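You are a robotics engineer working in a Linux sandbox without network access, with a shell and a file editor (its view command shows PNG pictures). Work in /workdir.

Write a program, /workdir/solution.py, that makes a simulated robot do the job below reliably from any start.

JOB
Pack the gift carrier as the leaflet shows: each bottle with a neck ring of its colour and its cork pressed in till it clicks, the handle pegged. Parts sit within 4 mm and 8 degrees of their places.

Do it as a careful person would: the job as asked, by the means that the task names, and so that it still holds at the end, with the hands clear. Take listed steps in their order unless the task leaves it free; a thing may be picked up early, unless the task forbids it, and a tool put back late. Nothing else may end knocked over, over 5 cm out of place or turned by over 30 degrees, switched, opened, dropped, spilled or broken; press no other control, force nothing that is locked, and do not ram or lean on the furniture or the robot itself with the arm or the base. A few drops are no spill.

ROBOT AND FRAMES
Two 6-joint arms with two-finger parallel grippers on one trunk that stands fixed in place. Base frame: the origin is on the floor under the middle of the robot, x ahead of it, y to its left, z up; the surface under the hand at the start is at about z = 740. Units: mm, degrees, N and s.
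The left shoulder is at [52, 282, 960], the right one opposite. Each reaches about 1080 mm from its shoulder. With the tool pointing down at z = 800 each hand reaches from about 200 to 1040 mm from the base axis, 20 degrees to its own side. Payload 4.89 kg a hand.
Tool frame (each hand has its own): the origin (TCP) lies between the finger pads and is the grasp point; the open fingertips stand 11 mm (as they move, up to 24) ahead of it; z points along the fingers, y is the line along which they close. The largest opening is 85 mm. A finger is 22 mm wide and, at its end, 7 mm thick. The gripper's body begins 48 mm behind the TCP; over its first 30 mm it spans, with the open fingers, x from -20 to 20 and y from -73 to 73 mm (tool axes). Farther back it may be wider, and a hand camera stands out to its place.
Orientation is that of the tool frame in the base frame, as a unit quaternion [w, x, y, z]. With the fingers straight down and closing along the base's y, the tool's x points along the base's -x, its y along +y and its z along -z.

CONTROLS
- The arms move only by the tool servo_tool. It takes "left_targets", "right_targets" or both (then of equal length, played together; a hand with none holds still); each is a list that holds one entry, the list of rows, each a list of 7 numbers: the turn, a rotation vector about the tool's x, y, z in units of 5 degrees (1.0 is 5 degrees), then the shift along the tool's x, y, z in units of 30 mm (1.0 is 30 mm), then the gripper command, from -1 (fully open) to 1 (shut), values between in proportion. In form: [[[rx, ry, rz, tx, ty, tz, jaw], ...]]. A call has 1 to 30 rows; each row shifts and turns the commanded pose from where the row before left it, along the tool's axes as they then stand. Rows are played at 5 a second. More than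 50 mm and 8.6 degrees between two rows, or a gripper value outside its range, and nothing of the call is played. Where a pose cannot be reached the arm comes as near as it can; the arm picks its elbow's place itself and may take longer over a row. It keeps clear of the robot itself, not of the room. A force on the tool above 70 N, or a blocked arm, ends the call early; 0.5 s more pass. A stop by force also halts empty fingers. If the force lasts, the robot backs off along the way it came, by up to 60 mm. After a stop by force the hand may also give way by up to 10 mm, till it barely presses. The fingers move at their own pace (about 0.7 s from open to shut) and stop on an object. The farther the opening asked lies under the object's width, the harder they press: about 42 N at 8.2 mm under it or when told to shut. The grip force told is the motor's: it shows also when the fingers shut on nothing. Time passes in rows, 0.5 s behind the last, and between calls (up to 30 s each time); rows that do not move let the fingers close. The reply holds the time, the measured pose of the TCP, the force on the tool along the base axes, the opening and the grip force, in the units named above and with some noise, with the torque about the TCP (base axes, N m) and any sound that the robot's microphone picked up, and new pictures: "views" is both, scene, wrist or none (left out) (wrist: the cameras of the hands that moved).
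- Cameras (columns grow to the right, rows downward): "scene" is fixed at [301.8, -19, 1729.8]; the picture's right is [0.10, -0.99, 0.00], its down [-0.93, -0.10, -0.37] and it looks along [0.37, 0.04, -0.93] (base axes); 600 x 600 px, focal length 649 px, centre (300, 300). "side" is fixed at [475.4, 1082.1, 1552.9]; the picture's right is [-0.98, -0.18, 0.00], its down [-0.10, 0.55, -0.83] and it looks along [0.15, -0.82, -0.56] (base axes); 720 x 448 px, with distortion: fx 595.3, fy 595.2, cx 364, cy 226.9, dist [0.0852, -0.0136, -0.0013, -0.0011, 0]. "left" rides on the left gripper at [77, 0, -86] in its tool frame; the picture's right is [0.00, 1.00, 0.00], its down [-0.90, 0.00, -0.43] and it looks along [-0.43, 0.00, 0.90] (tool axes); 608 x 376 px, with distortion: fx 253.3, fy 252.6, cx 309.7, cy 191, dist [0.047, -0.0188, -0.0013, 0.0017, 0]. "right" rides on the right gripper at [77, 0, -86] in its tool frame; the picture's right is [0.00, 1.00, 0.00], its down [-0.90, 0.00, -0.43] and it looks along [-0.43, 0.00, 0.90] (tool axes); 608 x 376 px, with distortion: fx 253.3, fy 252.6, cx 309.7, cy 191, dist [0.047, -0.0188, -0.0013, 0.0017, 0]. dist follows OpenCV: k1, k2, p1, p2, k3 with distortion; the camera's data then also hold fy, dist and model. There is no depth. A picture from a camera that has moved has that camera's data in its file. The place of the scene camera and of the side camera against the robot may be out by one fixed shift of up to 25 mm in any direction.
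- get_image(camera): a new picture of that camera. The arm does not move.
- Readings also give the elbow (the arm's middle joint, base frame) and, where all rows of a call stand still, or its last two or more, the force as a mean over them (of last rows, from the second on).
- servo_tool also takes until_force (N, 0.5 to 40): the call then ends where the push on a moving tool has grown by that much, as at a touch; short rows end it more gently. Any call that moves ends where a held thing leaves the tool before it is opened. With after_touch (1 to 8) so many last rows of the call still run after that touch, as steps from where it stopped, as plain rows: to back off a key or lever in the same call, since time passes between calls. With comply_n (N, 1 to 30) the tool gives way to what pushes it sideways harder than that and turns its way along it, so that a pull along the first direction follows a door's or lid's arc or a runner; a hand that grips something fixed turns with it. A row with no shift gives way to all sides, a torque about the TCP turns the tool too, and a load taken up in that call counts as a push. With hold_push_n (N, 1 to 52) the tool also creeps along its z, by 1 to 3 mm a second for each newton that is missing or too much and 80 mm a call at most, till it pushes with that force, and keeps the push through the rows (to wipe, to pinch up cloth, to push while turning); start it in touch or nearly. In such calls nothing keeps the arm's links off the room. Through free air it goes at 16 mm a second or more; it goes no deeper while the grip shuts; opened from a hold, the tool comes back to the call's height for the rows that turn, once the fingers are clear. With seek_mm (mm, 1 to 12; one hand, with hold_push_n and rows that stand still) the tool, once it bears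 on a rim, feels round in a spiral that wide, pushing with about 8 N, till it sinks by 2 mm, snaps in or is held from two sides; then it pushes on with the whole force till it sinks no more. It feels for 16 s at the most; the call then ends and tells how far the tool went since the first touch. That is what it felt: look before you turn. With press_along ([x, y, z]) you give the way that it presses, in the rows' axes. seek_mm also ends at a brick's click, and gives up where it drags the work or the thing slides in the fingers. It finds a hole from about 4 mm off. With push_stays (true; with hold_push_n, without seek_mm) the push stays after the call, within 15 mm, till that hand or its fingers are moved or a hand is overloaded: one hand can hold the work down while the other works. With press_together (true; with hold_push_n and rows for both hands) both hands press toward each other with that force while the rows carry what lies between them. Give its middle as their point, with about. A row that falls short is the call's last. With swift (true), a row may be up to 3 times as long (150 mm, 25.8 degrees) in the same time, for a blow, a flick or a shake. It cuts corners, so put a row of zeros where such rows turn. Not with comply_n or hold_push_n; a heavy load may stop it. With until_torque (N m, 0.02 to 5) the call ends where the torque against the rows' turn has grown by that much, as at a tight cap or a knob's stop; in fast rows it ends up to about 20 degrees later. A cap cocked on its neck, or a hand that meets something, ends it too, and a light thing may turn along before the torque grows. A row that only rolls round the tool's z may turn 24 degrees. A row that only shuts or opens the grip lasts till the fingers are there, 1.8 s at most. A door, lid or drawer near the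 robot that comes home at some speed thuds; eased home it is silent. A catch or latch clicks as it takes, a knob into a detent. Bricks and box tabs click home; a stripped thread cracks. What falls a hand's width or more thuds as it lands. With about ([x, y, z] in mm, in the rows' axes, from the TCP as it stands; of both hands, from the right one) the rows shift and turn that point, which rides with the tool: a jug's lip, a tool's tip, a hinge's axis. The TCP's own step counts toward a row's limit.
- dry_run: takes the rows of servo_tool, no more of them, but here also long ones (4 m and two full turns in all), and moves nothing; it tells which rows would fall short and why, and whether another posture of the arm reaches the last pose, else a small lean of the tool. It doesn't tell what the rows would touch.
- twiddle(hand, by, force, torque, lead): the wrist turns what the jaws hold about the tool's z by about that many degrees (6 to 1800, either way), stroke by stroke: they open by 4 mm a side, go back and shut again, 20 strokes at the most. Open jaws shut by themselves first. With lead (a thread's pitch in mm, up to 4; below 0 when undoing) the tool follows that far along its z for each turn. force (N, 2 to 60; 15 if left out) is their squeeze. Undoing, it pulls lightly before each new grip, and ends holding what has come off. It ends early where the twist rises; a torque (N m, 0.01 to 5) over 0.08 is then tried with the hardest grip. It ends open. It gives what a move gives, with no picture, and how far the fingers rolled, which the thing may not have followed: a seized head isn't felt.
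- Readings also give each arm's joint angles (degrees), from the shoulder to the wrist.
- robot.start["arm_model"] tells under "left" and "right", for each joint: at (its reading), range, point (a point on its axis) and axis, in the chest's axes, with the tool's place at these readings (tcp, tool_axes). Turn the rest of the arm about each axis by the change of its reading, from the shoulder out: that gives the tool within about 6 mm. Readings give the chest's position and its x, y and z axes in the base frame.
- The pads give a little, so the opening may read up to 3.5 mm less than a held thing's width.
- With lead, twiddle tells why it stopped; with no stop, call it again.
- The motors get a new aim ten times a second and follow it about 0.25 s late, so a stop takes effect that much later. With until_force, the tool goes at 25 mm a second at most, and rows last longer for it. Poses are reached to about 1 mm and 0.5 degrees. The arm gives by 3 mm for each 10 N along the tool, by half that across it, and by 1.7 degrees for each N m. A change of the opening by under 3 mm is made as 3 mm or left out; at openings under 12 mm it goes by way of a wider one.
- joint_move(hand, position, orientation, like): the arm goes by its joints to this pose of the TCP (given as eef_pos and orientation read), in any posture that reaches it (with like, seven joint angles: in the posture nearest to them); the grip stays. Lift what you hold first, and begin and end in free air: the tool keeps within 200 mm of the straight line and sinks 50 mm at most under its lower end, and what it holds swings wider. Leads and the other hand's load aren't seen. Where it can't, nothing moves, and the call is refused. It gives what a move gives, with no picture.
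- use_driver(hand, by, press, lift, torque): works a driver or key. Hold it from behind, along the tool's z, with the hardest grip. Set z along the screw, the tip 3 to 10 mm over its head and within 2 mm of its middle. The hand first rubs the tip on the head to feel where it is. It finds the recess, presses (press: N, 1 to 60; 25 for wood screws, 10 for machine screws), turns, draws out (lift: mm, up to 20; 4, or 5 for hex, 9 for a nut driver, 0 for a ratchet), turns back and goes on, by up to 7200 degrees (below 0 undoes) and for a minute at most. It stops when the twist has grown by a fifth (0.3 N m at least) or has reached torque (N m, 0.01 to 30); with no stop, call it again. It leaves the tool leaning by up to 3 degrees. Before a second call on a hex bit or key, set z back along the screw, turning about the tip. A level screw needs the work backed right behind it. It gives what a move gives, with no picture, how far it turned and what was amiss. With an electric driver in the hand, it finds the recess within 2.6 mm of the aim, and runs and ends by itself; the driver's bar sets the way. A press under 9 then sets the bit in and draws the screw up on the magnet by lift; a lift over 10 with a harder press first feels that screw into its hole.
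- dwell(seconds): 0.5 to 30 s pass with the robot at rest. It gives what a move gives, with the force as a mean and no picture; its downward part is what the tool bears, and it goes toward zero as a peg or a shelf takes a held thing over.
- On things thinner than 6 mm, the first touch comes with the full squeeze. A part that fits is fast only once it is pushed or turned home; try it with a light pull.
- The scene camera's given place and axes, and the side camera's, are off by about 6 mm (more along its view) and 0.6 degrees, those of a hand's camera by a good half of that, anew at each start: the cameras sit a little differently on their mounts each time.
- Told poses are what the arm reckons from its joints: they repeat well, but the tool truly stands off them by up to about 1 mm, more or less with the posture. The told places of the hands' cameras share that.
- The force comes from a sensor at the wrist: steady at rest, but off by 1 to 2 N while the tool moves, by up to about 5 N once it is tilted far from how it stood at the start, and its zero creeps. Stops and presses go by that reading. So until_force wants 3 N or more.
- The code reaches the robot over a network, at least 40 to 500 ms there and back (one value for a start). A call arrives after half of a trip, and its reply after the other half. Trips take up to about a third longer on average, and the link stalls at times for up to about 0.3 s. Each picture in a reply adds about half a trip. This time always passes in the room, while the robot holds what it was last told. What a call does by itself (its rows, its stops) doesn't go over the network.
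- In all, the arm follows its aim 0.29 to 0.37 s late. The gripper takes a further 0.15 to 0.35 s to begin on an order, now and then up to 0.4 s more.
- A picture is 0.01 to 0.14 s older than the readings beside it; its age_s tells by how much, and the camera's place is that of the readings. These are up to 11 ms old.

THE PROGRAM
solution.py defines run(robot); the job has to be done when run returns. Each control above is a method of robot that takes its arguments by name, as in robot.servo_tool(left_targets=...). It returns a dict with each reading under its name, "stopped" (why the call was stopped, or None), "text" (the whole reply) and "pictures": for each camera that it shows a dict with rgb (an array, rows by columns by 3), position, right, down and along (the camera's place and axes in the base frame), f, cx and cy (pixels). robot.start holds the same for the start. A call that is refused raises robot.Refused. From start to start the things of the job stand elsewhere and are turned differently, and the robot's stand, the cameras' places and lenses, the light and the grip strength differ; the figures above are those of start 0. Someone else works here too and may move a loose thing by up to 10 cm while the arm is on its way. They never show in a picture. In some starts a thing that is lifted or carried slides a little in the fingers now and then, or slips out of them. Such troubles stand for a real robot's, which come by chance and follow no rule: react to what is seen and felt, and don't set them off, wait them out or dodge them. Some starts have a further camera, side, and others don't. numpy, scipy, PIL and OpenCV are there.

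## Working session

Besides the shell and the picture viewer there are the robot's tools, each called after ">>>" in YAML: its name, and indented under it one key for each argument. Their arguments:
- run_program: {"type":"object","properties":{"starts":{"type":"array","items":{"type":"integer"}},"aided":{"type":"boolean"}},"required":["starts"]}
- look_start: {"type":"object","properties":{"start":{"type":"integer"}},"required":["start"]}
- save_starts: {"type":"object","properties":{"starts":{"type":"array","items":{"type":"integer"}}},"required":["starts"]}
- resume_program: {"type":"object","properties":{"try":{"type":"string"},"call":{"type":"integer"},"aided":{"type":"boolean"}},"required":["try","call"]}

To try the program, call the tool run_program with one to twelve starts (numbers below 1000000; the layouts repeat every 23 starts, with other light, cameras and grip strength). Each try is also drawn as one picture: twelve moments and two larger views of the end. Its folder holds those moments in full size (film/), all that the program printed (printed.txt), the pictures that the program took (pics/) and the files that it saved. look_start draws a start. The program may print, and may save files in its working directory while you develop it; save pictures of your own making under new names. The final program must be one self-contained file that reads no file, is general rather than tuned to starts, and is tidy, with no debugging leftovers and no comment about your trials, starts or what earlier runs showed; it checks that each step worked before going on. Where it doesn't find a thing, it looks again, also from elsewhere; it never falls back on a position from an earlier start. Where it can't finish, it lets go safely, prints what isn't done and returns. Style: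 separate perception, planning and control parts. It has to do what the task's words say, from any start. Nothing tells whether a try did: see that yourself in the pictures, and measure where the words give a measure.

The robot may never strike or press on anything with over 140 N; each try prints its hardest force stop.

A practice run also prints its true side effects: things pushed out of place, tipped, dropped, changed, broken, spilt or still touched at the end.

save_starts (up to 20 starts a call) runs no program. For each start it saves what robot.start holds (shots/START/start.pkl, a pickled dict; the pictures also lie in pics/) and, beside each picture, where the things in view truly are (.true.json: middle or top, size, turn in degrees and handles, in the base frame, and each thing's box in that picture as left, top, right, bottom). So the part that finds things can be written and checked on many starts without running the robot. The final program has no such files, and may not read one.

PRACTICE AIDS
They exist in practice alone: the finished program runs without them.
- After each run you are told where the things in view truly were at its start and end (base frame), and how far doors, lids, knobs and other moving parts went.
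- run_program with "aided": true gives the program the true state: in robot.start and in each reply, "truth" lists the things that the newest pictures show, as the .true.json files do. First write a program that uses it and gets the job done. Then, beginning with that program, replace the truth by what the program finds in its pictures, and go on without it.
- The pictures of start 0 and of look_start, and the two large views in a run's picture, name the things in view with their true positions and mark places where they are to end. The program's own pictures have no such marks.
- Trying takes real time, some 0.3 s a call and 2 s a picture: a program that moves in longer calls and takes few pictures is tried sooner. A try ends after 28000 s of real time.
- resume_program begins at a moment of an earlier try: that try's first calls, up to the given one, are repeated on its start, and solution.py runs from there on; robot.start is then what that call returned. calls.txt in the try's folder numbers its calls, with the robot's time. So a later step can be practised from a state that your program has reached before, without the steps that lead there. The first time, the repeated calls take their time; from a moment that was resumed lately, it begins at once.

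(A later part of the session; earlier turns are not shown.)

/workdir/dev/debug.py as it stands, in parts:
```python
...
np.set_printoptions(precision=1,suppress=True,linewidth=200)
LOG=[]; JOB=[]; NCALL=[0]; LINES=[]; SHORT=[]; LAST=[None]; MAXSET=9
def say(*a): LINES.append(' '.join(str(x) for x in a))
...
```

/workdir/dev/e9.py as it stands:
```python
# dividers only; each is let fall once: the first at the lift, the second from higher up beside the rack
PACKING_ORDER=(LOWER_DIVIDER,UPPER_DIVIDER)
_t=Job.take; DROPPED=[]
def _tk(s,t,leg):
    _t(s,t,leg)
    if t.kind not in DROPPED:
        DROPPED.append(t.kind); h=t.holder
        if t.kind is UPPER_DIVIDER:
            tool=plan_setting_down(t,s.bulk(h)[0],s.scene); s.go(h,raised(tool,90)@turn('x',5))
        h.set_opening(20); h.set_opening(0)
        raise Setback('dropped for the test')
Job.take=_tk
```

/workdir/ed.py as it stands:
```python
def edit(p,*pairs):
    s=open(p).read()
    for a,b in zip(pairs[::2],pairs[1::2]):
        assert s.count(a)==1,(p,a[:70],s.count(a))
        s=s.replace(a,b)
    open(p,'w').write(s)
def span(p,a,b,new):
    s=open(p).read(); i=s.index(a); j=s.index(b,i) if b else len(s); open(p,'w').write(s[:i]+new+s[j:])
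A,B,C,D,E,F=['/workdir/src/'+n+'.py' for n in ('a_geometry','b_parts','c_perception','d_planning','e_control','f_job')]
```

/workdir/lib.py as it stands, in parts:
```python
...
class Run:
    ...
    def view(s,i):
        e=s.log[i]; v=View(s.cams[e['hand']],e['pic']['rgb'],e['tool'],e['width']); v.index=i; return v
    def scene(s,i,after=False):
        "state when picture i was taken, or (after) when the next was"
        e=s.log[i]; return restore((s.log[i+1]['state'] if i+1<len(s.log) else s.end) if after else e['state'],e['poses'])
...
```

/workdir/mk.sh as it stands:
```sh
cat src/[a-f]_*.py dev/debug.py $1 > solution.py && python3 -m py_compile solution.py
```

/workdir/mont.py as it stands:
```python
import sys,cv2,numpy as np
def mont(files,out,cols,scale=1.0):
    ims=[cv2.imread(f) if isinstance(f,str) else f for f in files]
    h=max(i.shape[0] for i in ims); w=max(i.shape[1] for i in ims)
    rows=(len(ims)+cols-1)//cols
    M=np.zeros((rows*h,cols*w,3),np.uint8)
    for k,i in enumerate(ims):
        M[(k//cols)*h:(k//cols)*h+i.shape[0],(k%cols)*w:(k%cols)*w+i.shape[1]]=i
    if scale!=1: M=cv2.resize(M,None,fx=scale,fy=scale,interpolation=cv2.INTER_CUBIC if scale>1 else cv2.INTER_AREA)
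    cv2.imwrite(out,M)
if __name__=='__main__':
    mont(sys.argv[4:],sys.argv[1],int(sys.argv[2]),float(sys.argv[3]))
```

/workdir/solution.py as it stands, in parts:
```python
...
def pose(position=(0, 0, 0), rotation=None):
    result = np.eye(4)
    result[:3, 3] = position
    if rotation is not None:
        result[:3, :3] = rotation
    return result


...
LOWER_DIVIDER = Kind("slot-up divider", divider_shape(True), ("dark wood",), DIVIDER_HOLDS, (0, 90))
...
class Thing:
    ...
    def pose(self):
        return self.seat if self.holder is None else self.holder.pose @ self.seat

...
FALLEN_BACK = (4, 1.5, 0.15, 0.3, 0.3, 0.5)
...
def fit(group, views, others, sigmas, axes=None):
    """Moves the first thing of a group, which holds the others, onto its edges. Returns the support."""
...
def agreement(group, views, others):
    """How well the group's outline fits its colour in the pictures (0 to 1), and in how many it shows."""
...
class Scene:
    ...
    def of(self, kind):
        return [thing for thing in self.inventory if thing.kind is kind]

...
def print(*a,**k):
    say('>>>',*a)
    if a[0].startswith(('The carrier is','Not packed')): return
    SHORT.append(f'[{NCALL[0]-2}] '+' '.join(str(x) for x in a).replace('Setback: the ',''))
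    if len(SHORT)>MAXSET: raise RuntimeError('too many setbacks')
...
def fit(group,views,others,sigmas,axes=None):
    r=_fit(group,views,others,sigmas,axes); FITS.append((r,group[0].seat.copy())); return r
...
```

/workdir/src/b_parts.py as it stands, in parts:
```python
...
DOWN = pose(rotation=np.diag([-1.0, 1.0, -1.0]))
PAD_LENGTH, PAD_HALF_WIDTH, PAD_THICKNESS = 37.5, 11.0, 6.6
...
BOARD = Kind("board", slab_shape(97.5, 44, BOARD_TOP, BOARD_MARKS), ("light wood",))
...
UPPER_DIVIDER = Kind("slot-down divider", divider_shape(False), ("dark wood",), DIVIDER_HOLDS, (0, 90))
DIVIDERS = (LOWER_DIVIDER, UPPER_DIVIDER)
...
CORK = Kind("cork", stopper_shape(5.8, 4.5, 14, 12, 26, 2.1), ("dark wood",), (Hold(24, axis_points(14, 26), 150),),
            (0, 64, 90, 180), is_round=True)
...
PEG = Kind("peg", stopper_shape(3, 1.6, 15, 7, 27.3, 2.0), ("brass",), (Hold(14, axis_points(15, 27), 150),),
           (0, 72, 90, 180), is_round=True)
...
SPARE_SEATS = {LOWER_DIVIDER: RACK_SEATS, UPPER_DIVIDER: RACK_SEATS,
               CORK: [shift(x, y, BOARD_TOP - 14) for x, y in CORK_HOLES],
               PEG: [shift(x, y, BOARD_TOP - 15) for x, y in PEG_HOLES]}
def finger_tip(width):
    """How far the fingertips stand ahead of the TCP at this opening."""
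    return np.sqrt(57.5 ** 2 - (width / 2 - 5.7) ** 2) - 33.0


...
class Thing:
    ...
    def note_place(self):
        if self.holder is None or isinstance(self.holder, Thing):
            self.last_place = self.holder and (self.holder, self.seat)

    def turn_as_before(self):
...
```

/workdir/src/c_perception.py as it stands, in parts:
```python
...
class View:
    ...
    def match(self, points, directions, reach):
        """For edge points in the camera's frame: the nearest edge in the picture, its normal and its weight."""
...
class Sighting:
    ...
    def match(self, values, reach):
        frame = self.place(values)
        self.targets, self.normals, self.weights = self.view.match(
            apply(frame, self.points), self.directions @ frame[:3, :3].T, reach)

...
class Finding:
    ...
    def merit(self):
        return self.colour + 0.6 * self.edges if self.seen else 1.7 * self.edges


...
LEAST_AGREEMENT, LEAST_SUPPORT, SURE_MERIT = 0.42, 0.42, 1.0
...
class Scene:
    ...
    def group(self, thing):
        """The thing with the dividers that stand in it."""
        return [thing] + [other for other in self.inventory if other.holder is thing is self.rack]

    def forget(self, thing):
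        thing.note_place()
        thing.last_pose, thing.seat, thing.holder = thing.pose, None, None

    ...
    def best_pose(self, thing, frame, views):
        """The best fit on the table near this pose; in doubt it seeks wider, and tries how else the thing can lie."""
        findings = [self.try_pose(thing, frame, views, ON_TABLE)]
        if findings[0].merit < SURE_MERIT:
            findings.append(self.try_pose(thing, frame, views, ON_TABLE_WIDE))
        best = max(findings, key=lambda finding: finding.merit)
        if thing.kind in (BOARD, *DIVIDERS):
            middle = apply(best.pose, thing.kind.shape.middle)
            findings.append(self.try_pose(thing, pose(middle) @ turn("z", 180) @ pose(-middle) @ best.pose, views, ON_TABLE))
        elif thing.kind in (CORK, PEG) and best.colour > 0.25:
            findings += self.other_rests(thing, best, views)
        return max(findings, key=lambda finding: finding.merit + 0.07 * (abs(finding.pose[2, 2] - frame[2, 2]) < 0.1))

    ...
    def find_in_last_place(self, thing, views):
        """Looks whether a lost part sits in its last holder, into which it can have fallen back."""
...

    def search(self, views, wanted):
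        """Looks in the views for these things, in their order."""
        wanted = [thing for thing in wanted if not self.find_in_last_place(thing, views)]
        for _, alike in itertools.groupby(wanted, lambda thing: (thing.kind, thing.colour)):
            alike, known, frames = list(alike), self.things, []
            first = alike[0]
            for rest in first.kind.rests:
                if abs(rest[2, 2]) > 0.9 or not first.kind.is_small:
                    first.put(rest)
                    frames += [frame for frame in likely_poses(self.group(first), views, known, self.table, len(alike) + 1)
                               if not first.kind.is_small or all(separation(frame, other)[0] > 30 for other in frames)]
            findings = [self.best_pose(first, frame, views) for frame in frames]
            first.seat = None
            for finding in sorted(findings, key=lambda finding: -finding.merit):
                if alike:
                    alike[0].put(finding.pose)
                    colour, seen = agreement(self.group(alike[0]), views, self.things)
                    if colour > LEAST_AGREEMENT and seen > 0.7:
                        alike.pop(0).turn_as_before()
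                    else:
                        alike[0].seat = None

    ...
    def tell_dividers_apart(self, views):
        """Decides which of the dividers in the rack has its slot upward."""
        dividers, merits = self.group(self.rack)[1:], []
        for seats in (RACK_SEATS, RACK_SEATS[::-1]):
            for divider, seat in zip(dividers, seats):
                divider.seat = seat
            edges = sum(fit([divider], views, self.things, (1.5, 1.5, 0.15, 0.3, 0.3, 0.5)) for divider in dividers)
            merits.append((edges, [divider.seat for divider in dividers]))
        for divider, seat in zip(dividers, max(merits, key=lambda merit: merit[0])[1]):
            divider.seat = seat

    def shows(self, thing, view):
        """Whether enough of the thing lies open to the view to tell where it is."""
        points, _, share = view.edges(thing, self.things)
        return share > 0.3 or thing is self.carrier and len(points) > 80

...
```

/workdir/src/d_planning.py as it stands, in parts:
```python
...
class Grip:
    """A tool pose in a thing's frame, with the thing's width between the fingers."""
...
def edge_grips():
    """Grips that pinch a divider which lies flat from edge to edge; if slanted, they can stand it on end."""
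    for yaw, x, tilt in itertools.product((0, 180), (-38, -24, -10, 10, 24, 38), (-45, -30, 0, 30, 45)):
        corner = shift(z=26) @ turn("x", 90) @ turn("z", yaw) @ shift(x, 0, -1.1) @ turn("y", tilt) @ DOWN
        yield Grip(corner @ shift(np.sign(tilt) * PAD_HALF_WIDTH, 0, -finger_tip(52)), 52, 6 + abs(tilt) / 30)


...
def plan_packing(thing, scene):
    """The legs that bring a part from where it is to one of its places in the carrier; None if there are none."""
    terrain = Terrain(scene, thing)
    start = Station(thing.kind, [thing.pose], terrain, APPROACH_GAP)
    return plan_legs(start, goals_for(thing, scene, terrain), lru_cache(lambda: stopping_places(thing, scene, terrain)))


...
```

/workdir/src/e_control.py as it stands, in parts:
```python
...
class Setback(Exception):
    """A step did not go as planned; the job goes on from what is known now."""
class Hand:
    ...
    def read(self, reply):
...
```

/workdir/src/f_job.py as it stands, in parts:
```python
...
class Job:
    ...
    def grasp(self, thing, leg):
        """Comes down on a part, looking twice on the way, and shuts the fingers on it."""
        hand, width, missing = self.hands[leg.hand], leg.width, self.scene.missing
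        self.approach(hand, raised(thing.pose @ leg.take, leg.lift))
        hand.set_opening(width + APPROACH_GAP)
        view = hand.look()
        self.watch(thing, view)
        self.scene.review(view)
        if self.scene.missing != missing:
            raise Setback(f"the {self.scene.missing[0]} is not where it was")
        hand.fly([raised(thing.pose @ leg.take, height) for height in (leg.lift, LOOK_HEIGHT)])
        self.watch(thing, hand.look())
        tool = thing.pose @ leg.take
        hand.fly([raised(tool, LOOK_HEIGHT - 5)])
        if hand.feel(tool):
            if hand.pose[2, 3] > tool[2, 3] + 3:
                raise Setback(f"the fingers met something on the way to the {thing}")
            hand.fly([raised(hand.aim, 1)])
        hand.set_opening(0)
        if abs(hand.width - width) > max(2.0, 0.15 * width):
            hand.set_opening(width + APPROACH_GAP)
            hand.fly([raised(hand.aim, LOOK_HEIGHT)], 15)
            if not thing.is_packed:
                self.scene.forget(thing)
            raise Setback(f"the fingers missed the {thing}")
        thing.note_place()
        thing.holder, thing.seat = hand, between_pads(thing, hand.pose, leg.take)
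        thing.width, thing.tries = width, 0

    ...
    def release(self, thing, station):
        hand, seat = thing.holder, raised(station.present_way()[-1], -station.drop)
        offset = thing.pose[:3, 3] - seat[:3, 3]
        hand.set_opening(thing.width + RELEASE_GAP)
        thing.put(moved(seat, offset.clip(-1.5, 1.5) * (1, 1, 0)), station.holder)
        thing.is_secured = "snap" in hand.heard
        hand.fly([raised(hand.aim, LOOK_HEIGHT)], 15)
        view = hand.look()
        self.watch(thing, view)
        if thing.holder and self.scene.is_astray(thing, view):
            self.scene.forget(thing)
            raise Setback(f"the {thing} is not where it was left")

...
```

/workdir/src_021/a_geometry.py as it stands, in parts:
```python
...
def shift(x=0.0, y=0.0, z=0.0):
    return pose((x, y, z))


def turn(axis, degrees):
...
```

>>> run_program:
  starts: [62,64,69,75]
  aided: true

```text
start 62: the program ran to its end; ended at 1992 s after 531 calls; force stops 0; side effects: none; picture: runs/022_start62/film.png
truly, at the start (base frame, mm): bottle carrier middle [844.0, 222.0, 828.0], turned -99.0 degrees; slotted divider middle [815.0, 385.0, 772.0], turned -83.0 degrees; slotted divider middle [858.0, 391.0, 772.0], turned -83.0 degrees; small sloe gin bottle middle [547.0, 262.0, 800.0], turned -139.0 degrees; neck ring middle [633.0, 97.0, 746.0], turned 89.0 degrees; small sloe gin bottle middle [956.0, 327.0, 800.0], turned -166.0 degrees; neck ring middle [680.0, 195.0, 746.0], turned 136.0 degrees; small elderflower bottle middle [978.0, 180.0, 800.0], turned -178.0 degrees; neck ring middle [692.0, -20.0, 746.0], turned -159.0 degrees; small elderflower bottle middle [622.0, 445.0, 800.0], turned 144.0 degrees; neck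 ring middle [745.0, 345.0, 746.0], turned 5.0 degrees; handle bar middle [964.0, -25.0, 746.0], turned 153.0 degrees; brass peg middle [911.0, 126.0, 754.0], turned 165.0 degrees; brass peg middle [726.0, 25.0, 754.0], turned -75.0 degrees; cork stopper middle [716.0, 124.0, 753.0], turned -180.0 degrees; cork stopper middle [954.0, 110.0, 753.0], turned 40.0 degrees
truly, at the end (base frame, mm): bottle carrier middle [844.0, 222.0, 828.0], turned -99.0 degrees; slotted divider middle [815.0, 384.0, 772.0], turned -82.0 degrees; slotted divider middle [858.0, 391.0, 772.0], turned -83.0 degrees; small sloe gin bottle middle [547.0, 262.0, 800.0], turned -139.0 degrees; neck ring middle [633.0, 97.0, 746.0], turned 89.0 degrees; small sloe gin bottle middle [956.0, 327.0, 800.0], turned -166.0 degrees; neck ring middle [680.0, 195.0, 746.0], turned 136.0 degrees; small elderflower bottle middle [978.0, 180.0, 800.0], turned -178.0 degrees; neck ring middle [692.0, -20.0, 746.0], turned -159.0 degrees; small elderflower bottle middle [622.0, 445.0, 800.0], turned 144.0 degrees; neck ring middle [745.0, 345.0, 746.0], turned 5.0 degrees; handle bar middle [964.0, -25.0, 746.0], turned 153.0 degrees; brass peg middle [911.0, 126.0, 754.0], turned 165.0 degrees; brass peg middle [726.0, 25.0, 754.0], turned -75.0 degrees; cork stopper middle [716.0, 124.0, 753.0], turned -180.0 degrees; cork stopper middle [954.0, 110.0, 753.0], turned 40.0 degrees
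[41] left hand was stopped on its way: stopped in row 5 (left hand): the held thing left the tool; the commanded pose is now the measured one. [41] slot-up divider has slipped out of the fingers. [106] slot-up divider cannot be found. [166] slot-up divider cannot be found. [226] slot-up divider cannot be found. [286] slot-up divider cannot be found. [350] slot-up divider cannot be found. [410] slot-up divider cannot be found. [470] slot-up divider cannot be found. [530] slot-up divider cannot be | packed 0 home 0

start 64: the program ran to its end; ended at 1979 s after 528 calls; force stops 0; side effects: none; picture: runs/022_start64/film.png
truly, at the start (base frame, mm): 
truly, at the end (base frame, mm): bottle carrier middle [824.0, 228.0, 828.0], turned -93.0 degrees; slotted divider middle [638.0, 315.0, 772.0], turned -90.0 degrees; slotted divider middle [682.0, 316.0, 772.0], turned -91.0 degrees; small sloe gin bottle middle [1002.0, 479.0, 800.0], turned -12.0 degrees; neck ring middle [715.0, -52.0, 746.0], turned 132.0 degrees; small sloe gin bottle middle [561.0, 260.0, 800.0], turned -171.0 degrees; neck ring middle [873.0, 392.0, 746.0], turned 130.0 degrees; small elderflower bottle middle [927.0, 285.0, 800.0], turned 54.0 degrees; neck ring middle [1008.0, -127.0, 746.0], turned -165.0 degrees; small elderflower bottle middle [924.0, 203.0, 800.0], turned -7.0 degrees; neck ring middle [731.0, 181.0, 746.0], turned -68.0 degrees; handle bar middle [936.0, -8.0, 746.0], turned -94.0 degrees; brass peg middle [596.0, -94.0, 754.0], turned 10.0 degrees; brass peg middle [716.0, 123.0, 754.0], turned -1.0 degrees; cork stopper middle [637.0, -112.0, 753.0], turned -83.0 degrees; cork stopper middle [668.0, 13.0, 753.0], turned 5.0 degrees
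[43] Setback: dropped for the test. [43] slot-up divider has slipped out of the fingers. [106] slot-up divider cannot be found. [166] slot-up divider cannot be found. [226] slot-up divider cannot be found. [286] slot-up divider cannot be found. [347] slot-up divider cannot be found. [407] slot-up divider cannot be found. [467] slot-up divider cannot be found. [527] slot-up divider cannot be found. RuntimeError('too many setbacks') | packed 0 home 0

start 69: the program ran to its end; ended at 1836 s after 540 calls; force stops 0; side effects: none; picture: runs/022_start69/film.png
truly, at the start (base frame, mm): bottle carrier middle [710.0, 109.0, 828.0], turned -91.0 degrees; slotted divider middle [567.0, 283.0, 772.0], turned -88.0 degrees; slotted divider middle [611.0, 285.0, 772.0], turned -88.0 degrees; small sloe gin bottle middle [444.0, 125.0, 800.0], turned 120.0 degrees; neck ring middle [554.0, 72.0, 746.0], turned 163.0 degrees; small sloe gin bottle middle [674.0, 267.0, 800.0], turned 6.0 degrees; neck ring middle [602.0, 127.0, 746.0], turned -97.0 degrees; small elderflower bottle middle [679.0, 355.0, 800.0], turned 24.0 degrees; neck ring middle [758.0, -23.0, 746.0], turned -81.0 degrees; small elderflower bottle middle [809.0, 126.0, 800.0], turned 90.0 degrees; neck ring middle [778.0, -256.0, 746.0], turned -109.0 degrees; handle bar middle [793.0, 227.0, 746.0], turned -163.0 degrees; brass peg middle [905.0, -105.0, 754.0], turned -73.0 degrees; brass peg middle [527.0, 16.0, 754.0], turned -99.0 degrees; cork stopper middle [838.0, 18.0, 753.0], turned -101.0 degrees; cork stopper middle [479.0, 200.0, 753.0], turned -5.0 degrees
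truly, at the end (base frame, mm): bottle carrier middle [710.0, 109.0, 828.0], turned -91.0 degrees; slotted divider middle [567.0, 285.0, 772.0], turned -88.0 degrees; slotted divider middle [611.0, 285.0, 772.0], turned -88.0 degrees; small sloe gin bottle middle [444.0, 125.0, 800.0], turned 120.0 degrees; neck ring middle [554.0, 72.0, 746.0], turned 163.0 degrees; small sloe gin bottle middle [674.0, 267.0, 800.0], turned 6.0 degrees; neck ring middle [602.0, 127.0, 746.0], turned -97.0 degrees; small elderflower bottle middle [679.0, 355.0, 800.0], turned 24.0 degrees; neck ring middle [758.0, -23.0, 746.0], turned -81.0 degrees; small elderflower bottle middle [809.0, 126.0, 800.0], turned 90.0 degrees; neck ring middle [778.0, -256.0, 746.0], turned -109.0 degrees; handle bar middle [793.0, 227.0, 746.0], turned -163.0 degrees; brass peg middle [905.0, -105.0, 754.0], turned -73.0 degrees; brass peg middle [527.0, 16.0, 754.0], turned -99.0 degrees; cork stopper middle [838.0, 18.0, 753.0], turned -101.0 degrees; cork stopper middle [479.0, 200.0, 753.0], turned -5.0 degrees
[43] Setback: dropped for the test. [43] slot-up divider has slipped out of the fingers. [107] slot-up divider cannot be found. [168] slot-up divider cannot be found. [229] slot-up divider cannot be found. [290] slot-up divider cannot be found. [353] slot-up divider cannot be found. [414] slot-up divider cannot be found. [477] slot-up divider cannot be found. [539] slot-up divider cannot be found. RuntimeError('too many setbacks') | packed 0 home 0

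start 75: the program ran to its end; ended at 1909 s after 569 calls; force stops 0; side effects: none; picture: runs/022_start75/film.png
truly, at the start (base frame, mm): bottle carrier middle [795.0, 5.0, 828.0], turned -89.0 degrees; slotted divider middle [639.0, 178.0, 772.0], turned -106.0 degrees; slotted divider middle [681.0, 166.0, 772.0], turned -106.0 degrees; small sloe gin bottle middle [677.0, 289.0, 800.0], turned 26.0 degrees; neck ring middle [864.0, 114.0, 746.0], turned 123.0 degrees; small sloe gin bottle middle [908.0, -34.0, 800.0], turned -180.0 degrees; neck ring middle [605.0, -165.0, 746.0], turned -180.0 degrees; small elderflower bottle middle [670.0, 31.0, 800.0], turned -83.0 degrees; neck ring middle [937.0, -102.0, 746.0], turned -20.0 degrees; small elderflower bottle middle [812.0, 179.0, 800.0], turned -71.0 degrees; neck ring middle [940.0, -258.0, 746.0], turned 156.0 degrees; handle bar middle [861.0, -197.0, 746.0], turned -79.0 degrees; brass peg middle [618.0, -5.0, 754.0], turned 10.0 degrees; brass peg middle [926.0, -172.0, 754.0], turned -19.0 degrees; cork stopper middle [560.0, 42.0, 753.0], turned -1.0 degrees; cork stopper middle [627.0, -242.0, 753.0], turned 20.0 degrees
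truly, at the end (base frame, mm): bottle carrier middle [795.0, 5.0, 828.0], turned -89.0 degrees; slotted divider middle [639.0, 179.0, 772.0], turned -106.0 degrees; slotted divider middle [681.0, 166.0, 772.0], turned -106.0 degrees; small sloe gin bottle middle [677.0, 289.0, 800.0], turned 26.0 degrees; neck ring middle [864.0, 114.0, 746.0], turned 123.0 degrees; small sloe gin bottle middle [908.0, -34.0, 800.0], turned -180.0 degrees; neck ring middle [605.0, -165.0, 746.0], turned -180.0 degrees; small elderflower bottle middle [670.0, 31.0, 800.0], turned -83.0 degrees; neck ring middle [937.0, -102.0, 746.0], turned -20.0 degrees; small elderflower bottle middle [812.0, 179.0, 800.0], turned -71.0 degrees; neck ring middle [940.0, -258.0, 746.0], turned 156.0 degrees; handle bar middle [861.0, -197.0, 746.0], turned -79.0 degrees; brass peg middle [618.0, -5.0, 754.0], turned 10.0 degrees; brass peg middle [926.0, -172.0, 754.0], turned -19.0 degrees; cork stopper middle [560.0, 42.0, 753.0], turned -1.0 degrees; cork stopper middle [627.0, -242.0, 753.0], turned 20.0 degrees
[43] Setback: dropped for the test. [43] slot-up divider has slipped out of the fingers. [111] slot-up divider cannot be found. [176] slot-up divider cannot be found. [239] slot-up divider cannot be found. [304] slot-up divider cannot be found. [370] slot-up divider cannot be found. [437] slot-up divider cannot be found. [502] slot-up divider cannot be found. [568] slot-up divider cannot be found. RuntimeError('too many setbacks') | packed 0 home 0
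```

```bash
cd /workdir; head -20 runs/022_start64/log.txt | cut -c1-200; cat > t39.py <<'EOF'
from lib import *
for name in sys.argv[1:]:
    r=Run(name); sc0=r.scene(15); sc=r.scene(17); t=sc.of(LOWER_DIVIDER)[0]; seat=sc0.of(LOWER_DIVIDER)[0].seat
    for n in (3,6,14):
        views=[r.view(i) for i in range(16,16+n)]
        t.holder,t.seat=sc.rack,seat
        e=fit([t],views,sc.things,FALLEN_BACK,t.pose@pose(t.kind.shape.middle))
        print(name,n,round(e,2),np.round(agreement([t],views,sc.things),2),(t.seat-seat)[:3,3])
EOF
export OMP_NUM_THREADS=1; python3 t39.py 022_start62 022_start64 022_start69 022_start75; grep -n "note_place\|last_place" solution.py
```

```text
  search 14 ['rack', 'red bottle', 'red bottle', 'yellow bottle', 'yellow bottle', 'handle bar', 'red ring', 'red ring', 'yellow ring', 'yellow ring', 'cork', 'cork', 'cork', 'cork', 'peg', 'peg']
  search 14 []
TAKE slot-up divider [638.2 315.9 744.6] call 31 t80 left c3.7 +0/-91>-0/-93 tip [14.1 -0.  44.5]
    v14 rack ok [-0.1 -0.   0.1 -0.  -0.   0.2] e0.65 c0.99 
    v14 slot-up divider ok [-0.1 -0.2  0.1 -0.  -0.1  0.3] e0.76 
    v15 rack ok [ 0.1  0.1  0.1 -0.   0.  -0.1] e0.62 c0.98 
    v15 slot-up divider ok [ 0.   0.6  0.  -0.   0.1  0. ] e0.71 
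    feel 39 free [ 0.3  0.  -0.1] F [0.1 0.2 0.1] M [-50  20  10]
    open 0 4.8 grip 29.0 F [0.2 0.2 0.2]
    open 0 0.0 grip 25.7 F [ 0.6  0.5 -0.3]
>>> Setback: dropped for the test.
>>> Setback: the slot-up divider has slipped out of the fingers.
  search 3 ['slot-up divider']
  search 6 ['slot-up divider']
  search 9 ['slot-up divider']
  search 12 ['slot-up divider']
  search 14 ['slot-up divider']
  search 3 ['slot-up divider']
  search 6 ['slot-up divider']
  search 9 ['slot-up divider']
022_start62 3 0.56 [0. 0.] [ 1.4   0.63 -0.04]
022_start62 6 0.58 [0. 0.] [ 1.24  0.72 -0.09]
022_start62 14 0.58 [0. 0.] [ 1.24  0.71 -0.16]
022_start64 3 0.68 [0. 0.] [ 1.01  0.36 -0.02]
022_start64 6 0.64 [0. 0.] [ 1.13  0.49 -0.06]
022_start64 14 0.62 [0. 0.] [ 1.14  0.4  -0.08]
022_start69 3 0.72 [0. 0.] [-1.25  0.52 -0.04]
022_start69 6 0.72 [0.71 0.24] [-1.26  0.46 -0.01]
022_start69 14 0.68 [0.7  0.24] [-1.27  0.43 -0.04]
022_start75 3 0.56 [0. 0.] [ 0.97 -0.72 -0.03]
022_start75 6 0.54 [0. 0.] [ 0.76 -0.58 -0.04]
022_start75 14 0.56 [0. 0.] [ 0.95 -0.64 -0.15]
402:    last_place is the holder and the seat in which it last rested, if that was not the table.
411:    last_place: tuple = None
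440:    def note_place(self):
442:            self.last_place = self.holder and (self.holder, self.seat)
892:        thing.note_place()
929:    def find_in_last_place(self, thing, views):
931:        if thing.last_place and thing.last_place[0].is_found:
932:            thing.holder, thing.seat = thing.last_place
940:        wanted = [thing for thing in wanted if not self.find_in_last_place(thing, views)]
1892:        thing.note_place()
```

```bash
cd /workdir; cat > t39.py <<'EOF'
from lib import *
import re
for name in sys.argv[1:]:
    r=Run(name); L=open(f'runs/{name}/log.txt').read().split('\n')
    takes=[(l,int(re.match(r'\s+v(\d+)',L[k+1])[1])) for k,l in enumerate(L) if l.startswith('TAKE') and re.match(r'\s+v(\d+)',L[k+1])]
    def tr(sc,t,holder,seat,idx):
        views=[r.view(i) for i in idx]; keep=t.holder,t.seat; t.holder,t.seat=holder,seat
        views=[v for v in views if sc.shows(t,v)]
        e=fit([t],views,sc.things,FALLEN_BACK,t.pose@pose(t.kind.shape.middle)); t.holder,t.seat=keep; return round(e,2)
    i=[i for l,i in takes if 'slot-down' in l][0]; sc=r.scene(i); t=sc.of(LOWER_DIVIDER)[0]; seat=r.scene(14).of(LOWER_DIVIDER)[0].seat
    out=['absent divider',tr(sc,t,sc.rack,seat,[i]),tr(sc,t,sc.rack,seat,[i+1])]
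    sc=r.scene(14); out+=['present',[tr(sc,t,sc.rack,t.seat,range(k,k+7)) for t in sc.group(sc.rack)[1:] for k in (0,7)]]
    for kind in (CORK,PEG): out+=[kind.name,[tr(sc,sc.of(kind)[0],sc.board,s,range(14)) for s in SPARE_SEATS[kind]]]
    print(name[9:],*out,flush=True)
EOF
export OMP_NUM_THREADS=1; python3 t39.py 021_start62 021_start64 021_start69 021_start75 021_start80 021_start68
```

```text
62 absent divider 0.31 0.29 present [0.59, 0.61, 0.53, 0.52] cork [0.15, 0.12, 0.13, 0.18] peg [0.27, 0.28]
64 absent divider 0.27 0.28 present [0.65, 0.64, 0.54, 0.48] cork [0.13, 0.12, 0.11, 0.17] peg [0.27, 0.27]
69 absent divider 0.38 0.34 present [0.7, 0.63, 0.7, 0.58] cork [0.11, 0.12, 0.09, 0.14] peg [0.17, 0.18]
75 absent divider 0.43 0.33 present [0.56, 0.59, 0.54, 0.63] cork [0.15, 0.08, 0.07, 0.15] peg [0.23, 0.16]
80 absent divider 0.42 0.33 present [0.67, 0.56, 0.6, 0.6] cork [0.1, 0.12, 0.12, 0.16] peg [0.18, 0.2]
68 absent divider 0.42 0.33 present [0.58, 0.54, 0.55, 0.58] cork [0.14, 0.12, 0.13, 0.16] peg [0.23, 0.23]
```

```bash
cd /workdir; cat > /tmp/e.py <<'EOF'
from ed import *
span(C,'    def find_in_last_place(','    def search(','''    def find_in_last_place(self, thing, views):
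        """Looks whether a lost part has fallen back into its last holder; only a grip confirms that for good."""
        if thing.last_place and thing.last_place[0].is_found:
            thing.holder, thing.seat = thing.last_place
            views = [view for view in views if self.shows(thing, view)]
            if fit([thing], views, self.things, FALLEN_BACK, thing.pose @ pose(thing.kind.shape.middle)) > LEAST_SUPPORT:
                thing.last_place = None
            else:
                thing.holder = thing.seat = None
        return thing.is_found

''')
edit(C,'''        thing.note_place()
        thing.last_pose, thing.seat''','''        thing.last_pose, thing.seat''',
'''max(merits, key=lambda merit: merit[0])[1]):
            divider.seat = seat
''','''max(merits, key=lambda merit: merit[0])[1]):
            divider.seat = seat
            divider.note_place()
''')
edit(B,'''        if self.holder is None or isinstance(self.holder, Thing):
            self.last_place = self.holder and (self.holder, self.seat)
''','''        self.last_place = self.holder and (self.holder, self.seat)
''')
edit(F,'''        thing.is_secured = "snap" in hand.heard
''','''        thing.note_place()
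        thing.is_secured = "snap" in hand.heard
''','''            self.scene.forget(thing)
            raise Setback(f"the {thing} cannot be reached")''','''            thing.note_place()
            self.scene.forget(thing)
            raise Setback(f"the {thing} cannot be reached")''')
EOF
PYTHONPATH=/workdir python3 /tmp/e.py; sed -i 's/MAXSET=9/MAXSET=globals().get("MAXSET",9)/' dev/debug.py; echo "MAXSET=6" >> dev/e9.py; sh mk.sh dev/e9.py
```

```text
(no output)
```

>>> run_program:
  starts: [62,64,69]
  aided: true

```text
start 62: the program ran to its end; ended at 389 s after 123 calls; force stops 0; side effects: none; picture: runs/023_start62/film.png
truly, at the start (base frame, mm): bottle carrier middle [844.0, 222.0, 828.0], turned -99.0 degrees; slotted divider middle [815.0, 385.0, 772.0], turned -83.0 degrees; slotted divider middle [858.0, 391.0, 772.0], turned -83.0 degrees; small sloe gin bottle middle [547.0, 262.0, 800.0], turned -139.0 degrees; neck ring middle [633.0, 97.0, 746.0], turned 89.0 degrees; small sloe gin bottle middle [956.0, 327.0, 800.0], turned -166.0 degrees; neck ring middle [680.0, 195.0, 746.0], turned 136.0 degrees; small elderflower bottle middle [978.0, 180.0, 800.0], turned -178.0 degrees; neck ring middle [692.0, -20.0, 746.0], turned -159.0 degrees; small elderflower bottle middle [622.0, 445.0, 800.0], turned 144.0 degrees; neck ring middle [745.0, 345.0, 746.0], turned 5.0 degrees; handle bar middle [964.0, -25.0, 746.0], turned 153.0 degrees; brass peg middle [911.0, 126.0, 754.0], turned 165.0 degrees; brass peg middle [726.0, 25.0, 754.0], turned -75.0 degrees; cork stopper middle [716.0, 124.0, 753.0], turned -180.0 degrees; cork stopper middle [954.0, 110.0, 753.0], turned 40.0 degrees
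truly, at the end (base frame, mm): bottle carrier middle [845.0, 222.0, 828.0], turned -99.0 degrees; slotted divider middle [845.0, 222.0, 774.0], turned -99.0 degrees; slotted divider middle [558.0, -75.0, 742.0], turned -82.0 degrees; small sloe gin bottle middle [547.0, 262.0, 800.0], turned -139.0 degrees; neck ring middle [633.0, 97.0, 746.0], turned 89.0 degrees; small sloe gin bottle middle [956.0, 327.0, 800.0], turned -166.0 degrees; neck ring middle [680.0, 195.0, 746.0], turned 136.0 degrees; small elderflower bottle middle [978.0, 180.0, 800.0], turned -178.0 degrees; neck ring middle [692.0, -20.0, 746.0], turned -159.0 degrees; small elderflower bottle middle [622.0, 445.0, 800.0], turned 144.0 degrees; neck ring middle [745.0, 345.0, 746.0], turned 5.0 degrees; handle bar middle [964.0, -25.0, 746.0], turned 153.0 degrees; brass peg middle [911.0, 126.0, 754.0], turned 165.0 degrees; brass peg middle [726.0, 25.0, 754.0], turned -75.0 degrees; cork stopper middle [716.0, 124.0, 753.0], turned -180.0 degrees; cork stopper middle [954.0, 110.0, 753.0], turned 40.0 degrees
[43] Setback: dropped for the test. [43] slot-up divider has slipped out of the fingers. [96] Setback: dropped for the test. [96] slot-down divider has slipped out of the fingers. [106] slot-down divider cannot be reached. [114] slot-down divider cannot be reached. [122] slot-down divider cannot be reached. RuntimeError('too many setbacks') | packed 1 home 1

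start 64: the program ran to its end; ended at 388 s after 122 calls; force stops 0; side effects: none; picture: runs/023_start64/film.png
truly, at the start (base frame, mm): 
truly, at the end (base frame, mm): bottle carrier middle [823.0, 226.0, 828.0], turned -92.0 degrees; slotted divider middle [823.0, 226.0, 774.0], turned 88.0 degrees; slotted divider middle [518.0, -2.0, 742.0], turned -99.0 degrees; small sloe gin bottle middle [1002.0, 479.0, 800.0], turned -12.0 degrees; neck ring middle [715.0, -52.0, 746.0], turned 132.0 degrees; small sloe gin bottle middle [561.0, 260.0, 800.0], turned -171.0 degrees; neck ring middle [873.0, 392.0, 746.0], turned 130.0 degrees; small elderflower bottle middle [927.0, 285.0, 800.0], turned 54.0 degrees; neck ring middle [1008.0, -127.0, 746.0], turned -165.0 degrees; small elderflower bottle middle [924.0, 203.0, 800.0], turned -7.0 degrees; neck ring middle [731.0, 181.0, 746.0], turned -68.0 degrees; handle bar middle [936.0, -8.0, 746.0], turned -94.0 degrees; brass peg middle [596.0, -94.0, 754.0], turned 10.0 degrees; brass peg middle [716.0, 123.0, 754.0], turned -1.0 degrees; cork stopper middle [637.0, -112.0, 753.0], turned -83.0 degrees; cork stopper middle [668.0, 13.0, 753.0], turned 5.0 degrees
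[43] Setback: dropped for the test. [43] slot-up divider has slipped out of the fingers. [97] Setback: dropped for the test. [97] slot-down divider has slipped out of the fingers. [106] slot-down divider cannot be reached. [113] slot-down divider cannot be reached. [121] slot-down divider cannot be reached. RuntimeError('too many setbacks') | packed 1 home 1

start 69: the program ran to its end; ended at 327 s after 122 calls; force stops 0; side effects: none; picture: runs/023_start69/film.png
truly, at the start (base frame, mm): bottle carrier middle [710.0, 109.0, 828.0], turned -91.0 degrees; slotted divider middle [567.0, 283.0, 772.0], turned -88.0 degrees; slotted divider middle [611.0, 285.0, 772.0], turned -88.0 degrees; small sloe gin bottle middle [444.0, 125.0, 800.0], turned 120.0 degrees; neck ring middle [554.0, 72.0, 746.0], turned 163.0 degrees; small sloe gin bottle middle [674.0, 267.0, 800.0], turned 6.0 degrees; neck ring middle [602.0, 127.0, 746.0], turned -97.0 degrees; small elderflower bottle middle [679.0, 355.0, 800.0], turned 24.0 degrees; neck ring middle [758.0, -23.0, 746.0], turned -81.0 degrees; small elderflower bottle middle [809.0, 126.0, 800.0], turned 90.0 degrees; neck ring middle [778.0, -256.0, 746.0], turned -109.0 degrees; handle bar middle [793.0, 227.0, 746.0], turned -163.0 degrees; brass peg middle [905.0, -105.0, 754.0], turned -73.0 degrees; brass peg middle [527.0, 16.0, 754.0], turned -99.0 degrees; cork stopper middle [838.0, 18.0, 753.0], turned -101.0 degrees; cork stopper middle [479.0, 200.0, 753.0], turned -5.0 degrees
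truly, at the end (base frame, mm): bottle carrier middle [711.0, 107.0, 828.0], turned -91.0 degrees; slotted divider middle [711.0, 107.0, 774.0], turned 89.0 degrees; slotted divider middle [406.0, -186.0, 766.0], turned -56.0 degrees; small sloe gin bottle middle [444.0, 125.0, 800.0], turned 120.0 degrees; neck ring middle [554.0, 72.0, 746.0], turned 163.0 degrees; small sloe gin bottle middle [674.0, 267.0, 800.0], turned 6.0 degrees; neck ring middle [602.0, 127.0, 746.0], turned -97.0 degrees; small elderflower bottle middle [679.0, 355.0, 800.0], turned 24.0 degrees; neck ring middle [758.0, -23.0, 746.0], turned -81.0 degrees; small elderflower bottle middle [809.0, 126.0, 800.0], turned 90.0 degrees; neck ring middle [778.0, -256.0, 746.0], turned -109.0 degrees; handle bar middle [793.0, 227.0, 746.0], turned -163.0 degrees; brass peg middle [905.0, -105.0, 754.0], turned -73.0 degrees; brass peg middle [527.0, 16.0, 754.0], turned -99.0 degrees; cork stopper middle [838.0, 18.0, 753.0], turned -101.0 degrees; cork stopper middle [479.0, 200.0, 753.0], turned -5.0 degrees
[43] Setback: dropped for the test. [43] slot-up divider has slipped out of the fingers. [96] Setback: dropped for the test. [96] slot-down divider has slipped out of the fingers. [109] slot-down divider has moved. [120] right hand was stopped on its way: stopped in row 5 (right hand): the held thing left the tool; the commanded pose is now the measured one. [120] slot-down divider has slipped out of the fingers. RuntimeError('too many setbacks') | packed 1 home 1
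```

```bash
cd /workdir; for s in 62 69; do echo == $s; sed -n '/TAKE slot-down/,$p' runs/023_start$s/log.txt | grep -v "^  File\|^    [a-z_]*(\|Traceback" | cut -c1-200 | head -34; done
```

```text
== 62
TAKE slot-down divider [858.8 390.6 745.6] call 81 t236 left c2.0 -10/-82>-10/-9 tip [28.2 -0.  35.5]
    v27 rack ok [-0.6 -0.2 -0.   0.  -0.  -0. ] e0.80 c0.98 
    v27 slot-down divider ok [-0.7 -0.3 -0.   0.  -0.   0.1] e0.78 ERR[ 0.  -0.7 -0.4] tilt 180/0.1
    v28 rack ok [ 0.1 -0.2 -0.  -0.  -0.   0. ] e0.60 c0.99 
    v28 slot-down divider ok [ 0.1 -0.2 -0.  -0.   0.   0.1] e0.51 ERR[ 0.1 -0.8 -0.4] tilt 180/0.1
    feel 89 free [0.3 0.  0. ] F [0.5 0.8 0.2] M [-130   70   20]
    open 0 4.8 grip 40.2 F [0.5 0.9 0.3]
    open 0 0.0 grip 34.3 F [0.6 0.7 0. ]
>>> Setback: dropped for the test.
>>> Setback: the slot-down divider has slipped out of the fingers.
  search 3 [('slot-down divider', [558.0, -74.0, 742.0], np.float64(0.0))]
>>> Setback: the slot-down divider cannot be reached.
  search 3 [('slot-down divider', [558.0, -74.0, 742.0], np.float64(0.0))]
>>> Setback: the slot-down divider cannot be reached.
  search 3 [('slot-down divider', [558.0, -74.0, 742.0], np.float64(0.0))]
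>>> Setback: the slot-down divider cannot be reached.
>>> Not packed: slot-down divider.
    self.advance(parts)
    ~~~~~~~~~~~~^^^^^^^
    raise Setback(f"the {thing} cannot be reached")
<run_path>.Setback: the slot-down divider cannot be reached

During handling of the above exception, another exception occurred:

    try: _run(robot)
         ~~~~^^^^^^^
    job.pack(kind)
    ~~~~~~~~^^^^^^
    ~~~~~^^^^^^^^^^^^^^^^^^^^^^^^
    if len(SHORT)>MAXSET: raise RuntimeError('too many setbacks')
                          ^^^^^^^^^^^^^^^^^^^^^^^^^^^^^^^^^^^^^^^
RuntimeError: too many setbacks

== 69
TAKE slot-down divider [610.5 284.7 745.6] call 80 t223 right c1.7 +20/-88>+20/179 tip [-22.6   0.   35.5]
    v27 rack ok [-0.7  0.2 -0.   0.  -0.   0.2] e0.77 c0.99 
    v27 slot-down divider ok [-0.9  0.3 -0.   0.  -0.   0.2] e0.66 ERR[-0.5  0.  -0.4] tilt 180/0.2
    v28 rack ok [ 0.1 -0.2  0.2 -0.   0.   0.3] e0.69 c0.99 
    v28 slot-down divider ok [ 0.2 -0.   0.2 -0.  -0.   0.3] e0.55 ERR[-0.3 -0.  -0.2] tilt 180/0.2
    feel 89 free [ 1.   0.5 -0.5] F [0.5 0.6 0.5] M [-110   60   20]
    open 0 4.8 grip 40.6 F [0.4 0.6 0.7]
      ! 95 None | heard: thud 
    open 0 0.0 grip 35.5 F [0.4 1.1 0.3]
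>>> Setback: dropped for the test.
>>> Setback: the slot-down divider has slipped out of the fingers.
  search 3 [('slot-down divider', [408.0, -192.0, 767.0], np.float64(1.0))]
TAKE slot-down divider [ 407.6 -191.9  740.5] call 104 t280 right c1.7 +20/-56>+20/179 tip [-22.6   0.   35.5]
    v32 slot-down divider ok [-0.1  0.1 -0.  -0.   0.   0.5] e0.64 c0.74 ERR[-0.5 -0.8  0.5] tilt 180/0.0
    v33 slot-down divider ok [  0.3   0.9   0.   -0.   -0.  179.3] e0.68 c0.85 ERR[-0.2  0.1  0.5] tilt 180/0.0
>>> Setback: the slot-down divider has moved.
TAKE slot-down divider [ 407.8 -190.9  740.5] call 109 t294 right c1.7 +20/124>+20/179 tip [-22.6   0.   35.5]
    v34 slot-down divider ok [ 0.1 -1.2 -0.  -0.   0.   0.6] e0.62 c0.74 ERR[-0.1 -1.1  0.5] tilt 180/0.0
    v35 slot-down divider ok [-0.1  0.9  0.  -0.   0.  -0.4] e0.82 c0.84 ERR[-0.2 -0.2  0.5] tilt 180/0.0
    feel 118 free [0.1 0.  0.2] F [-1.8  0.4  1.9] M [  50 -190   80]
    open 0 4.8 grip 41.2 F [-1.7  0.5  1.7]
      ! 120 stopped in row 5 (right hand): the held thing left the tool; the commanded pose is now the measured one |  
>>> Setback: the right hand was stopped on its way: stopped in row 5 (right hand): the held thing left the tool; the commanded pose is now the measured one.
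>>> Setback: the slot-down divider has slipped out of the fingers.
>>> Not packed: slot-down divider.
    self.advance(parts)
    ~~~~~~~~~~~~^^^^^^^
    self.check_grip(thing)
    ~~~~~~~~~~~~~~~^^^^^^^
    raise Setback(f"the {thing} has slipped out of the fingers")
<run_path>.Setback: the slot-down divider has slipped out of the fingers

During handling of the above exception, another exception occurred:
```

```bash
cd /workdir; cat > /tmp/e.py <<'EOF'
from ed import *
edit(C,'''        if thing.kind in (BOARD, *DIVIDERS):
''','''        if thing.kind is BOARD or thing.kind in DIVIDERS and abs(frame[2, 2]) < 0.9:
''')
edit(D,'''    for yaw, x, tilt in itertools.product((0, 180), (-38, -24, -10, 10, 24, 38), (-45, -30, 0, 30, 45)):
        corner = shift(z=26) @ turn("x", 90) @ turn("z", yaw) @ shift(x, 0, -1.1) @ turn("y", tilt) @ DOWN
        yield Grip(corner @ shift(np.sign(tilt) * PAD_HALF_WIDTH, 0, -finger_tip(52)), 52, 6 + abs(tilt) / 30)
''','''    for yaw, x, z, tilt in itertools.product((0, 180), (-36, -14, 14, 36), (-1.1, -0.4), (-45, -30, 0, 30, 45)):
        corner = shift(z=26) @ turn("x", 90) @ turn("z", yaw) @ shift(x, 0, z) @ turn("y", tilt) @ DOWN
        yield Grip(corner @ shift(np.sign(tilt) * PAD_HALF_WIDTH, 0, -finger_tip(52)), 52, 7 + z + abs(tilt) / 30)
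''')
EOF
PYTHONPATH=/workdir python3 /tmp/e.py; cat > /tmp/t.py <<'EOF'
from lib import *
for name in ('023_start62','023_start64'):
    r=Run(name); n=len(r.log); sc=r.scene(n-1); t=sc.of(UPPER_DIVIDER)[0]; sc.search([r.view(i) for i in range(n-3,n)],sc.missing)
    print(t.middle); legs=plan_packing(t,sc); print(legs and [(l.hand,l.width,round(l.cost)) for l in legs])
EOF
export OMP_NUM_THREADS=1; PYTHONPATH=/workdir python3 /tmp/t.py; sed -i 's/^MAXSET=6/MAXSET=8/; s/DROPPED=\[\]/DROPPED=[LOWER_DIVIDER]/' dev/e9.py; sh mk.sh dev/e9.py
```

```text
Traceback (most recent call last):
  File "/tmp/t.py", line 1, in <module>
    from lib import *
  File "/workdir/lib.py", line 2, in <module>
    for _f in sorted(glob.glob('/workdir/src/[a-f]_*.py')): exec(compile(open(_f).read(),_f,'exec'))
                                                            ~~~~^^^^^^^^^^^^^^^^^^^^^^^^^^^^^^^^^^^^
  File "/workdir/src/a_geometry.py", line 11, in <module>
    import cv2
ModuleNotFoundError: No module named 'cv2'
```

```bash
cd /workdir; echo $PYTHONPATH; cp /tmp/t.py t40.py; export OMP_NUM_THREADS=1; python3 t40.py
```

```text
[558.07 -74.18 742.23]
[('left', 52, 10), ('left', 5, 3)]
[518.15  -2.14 742.19]
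[('left', 52, 11), ('left', 5, 3)]
```

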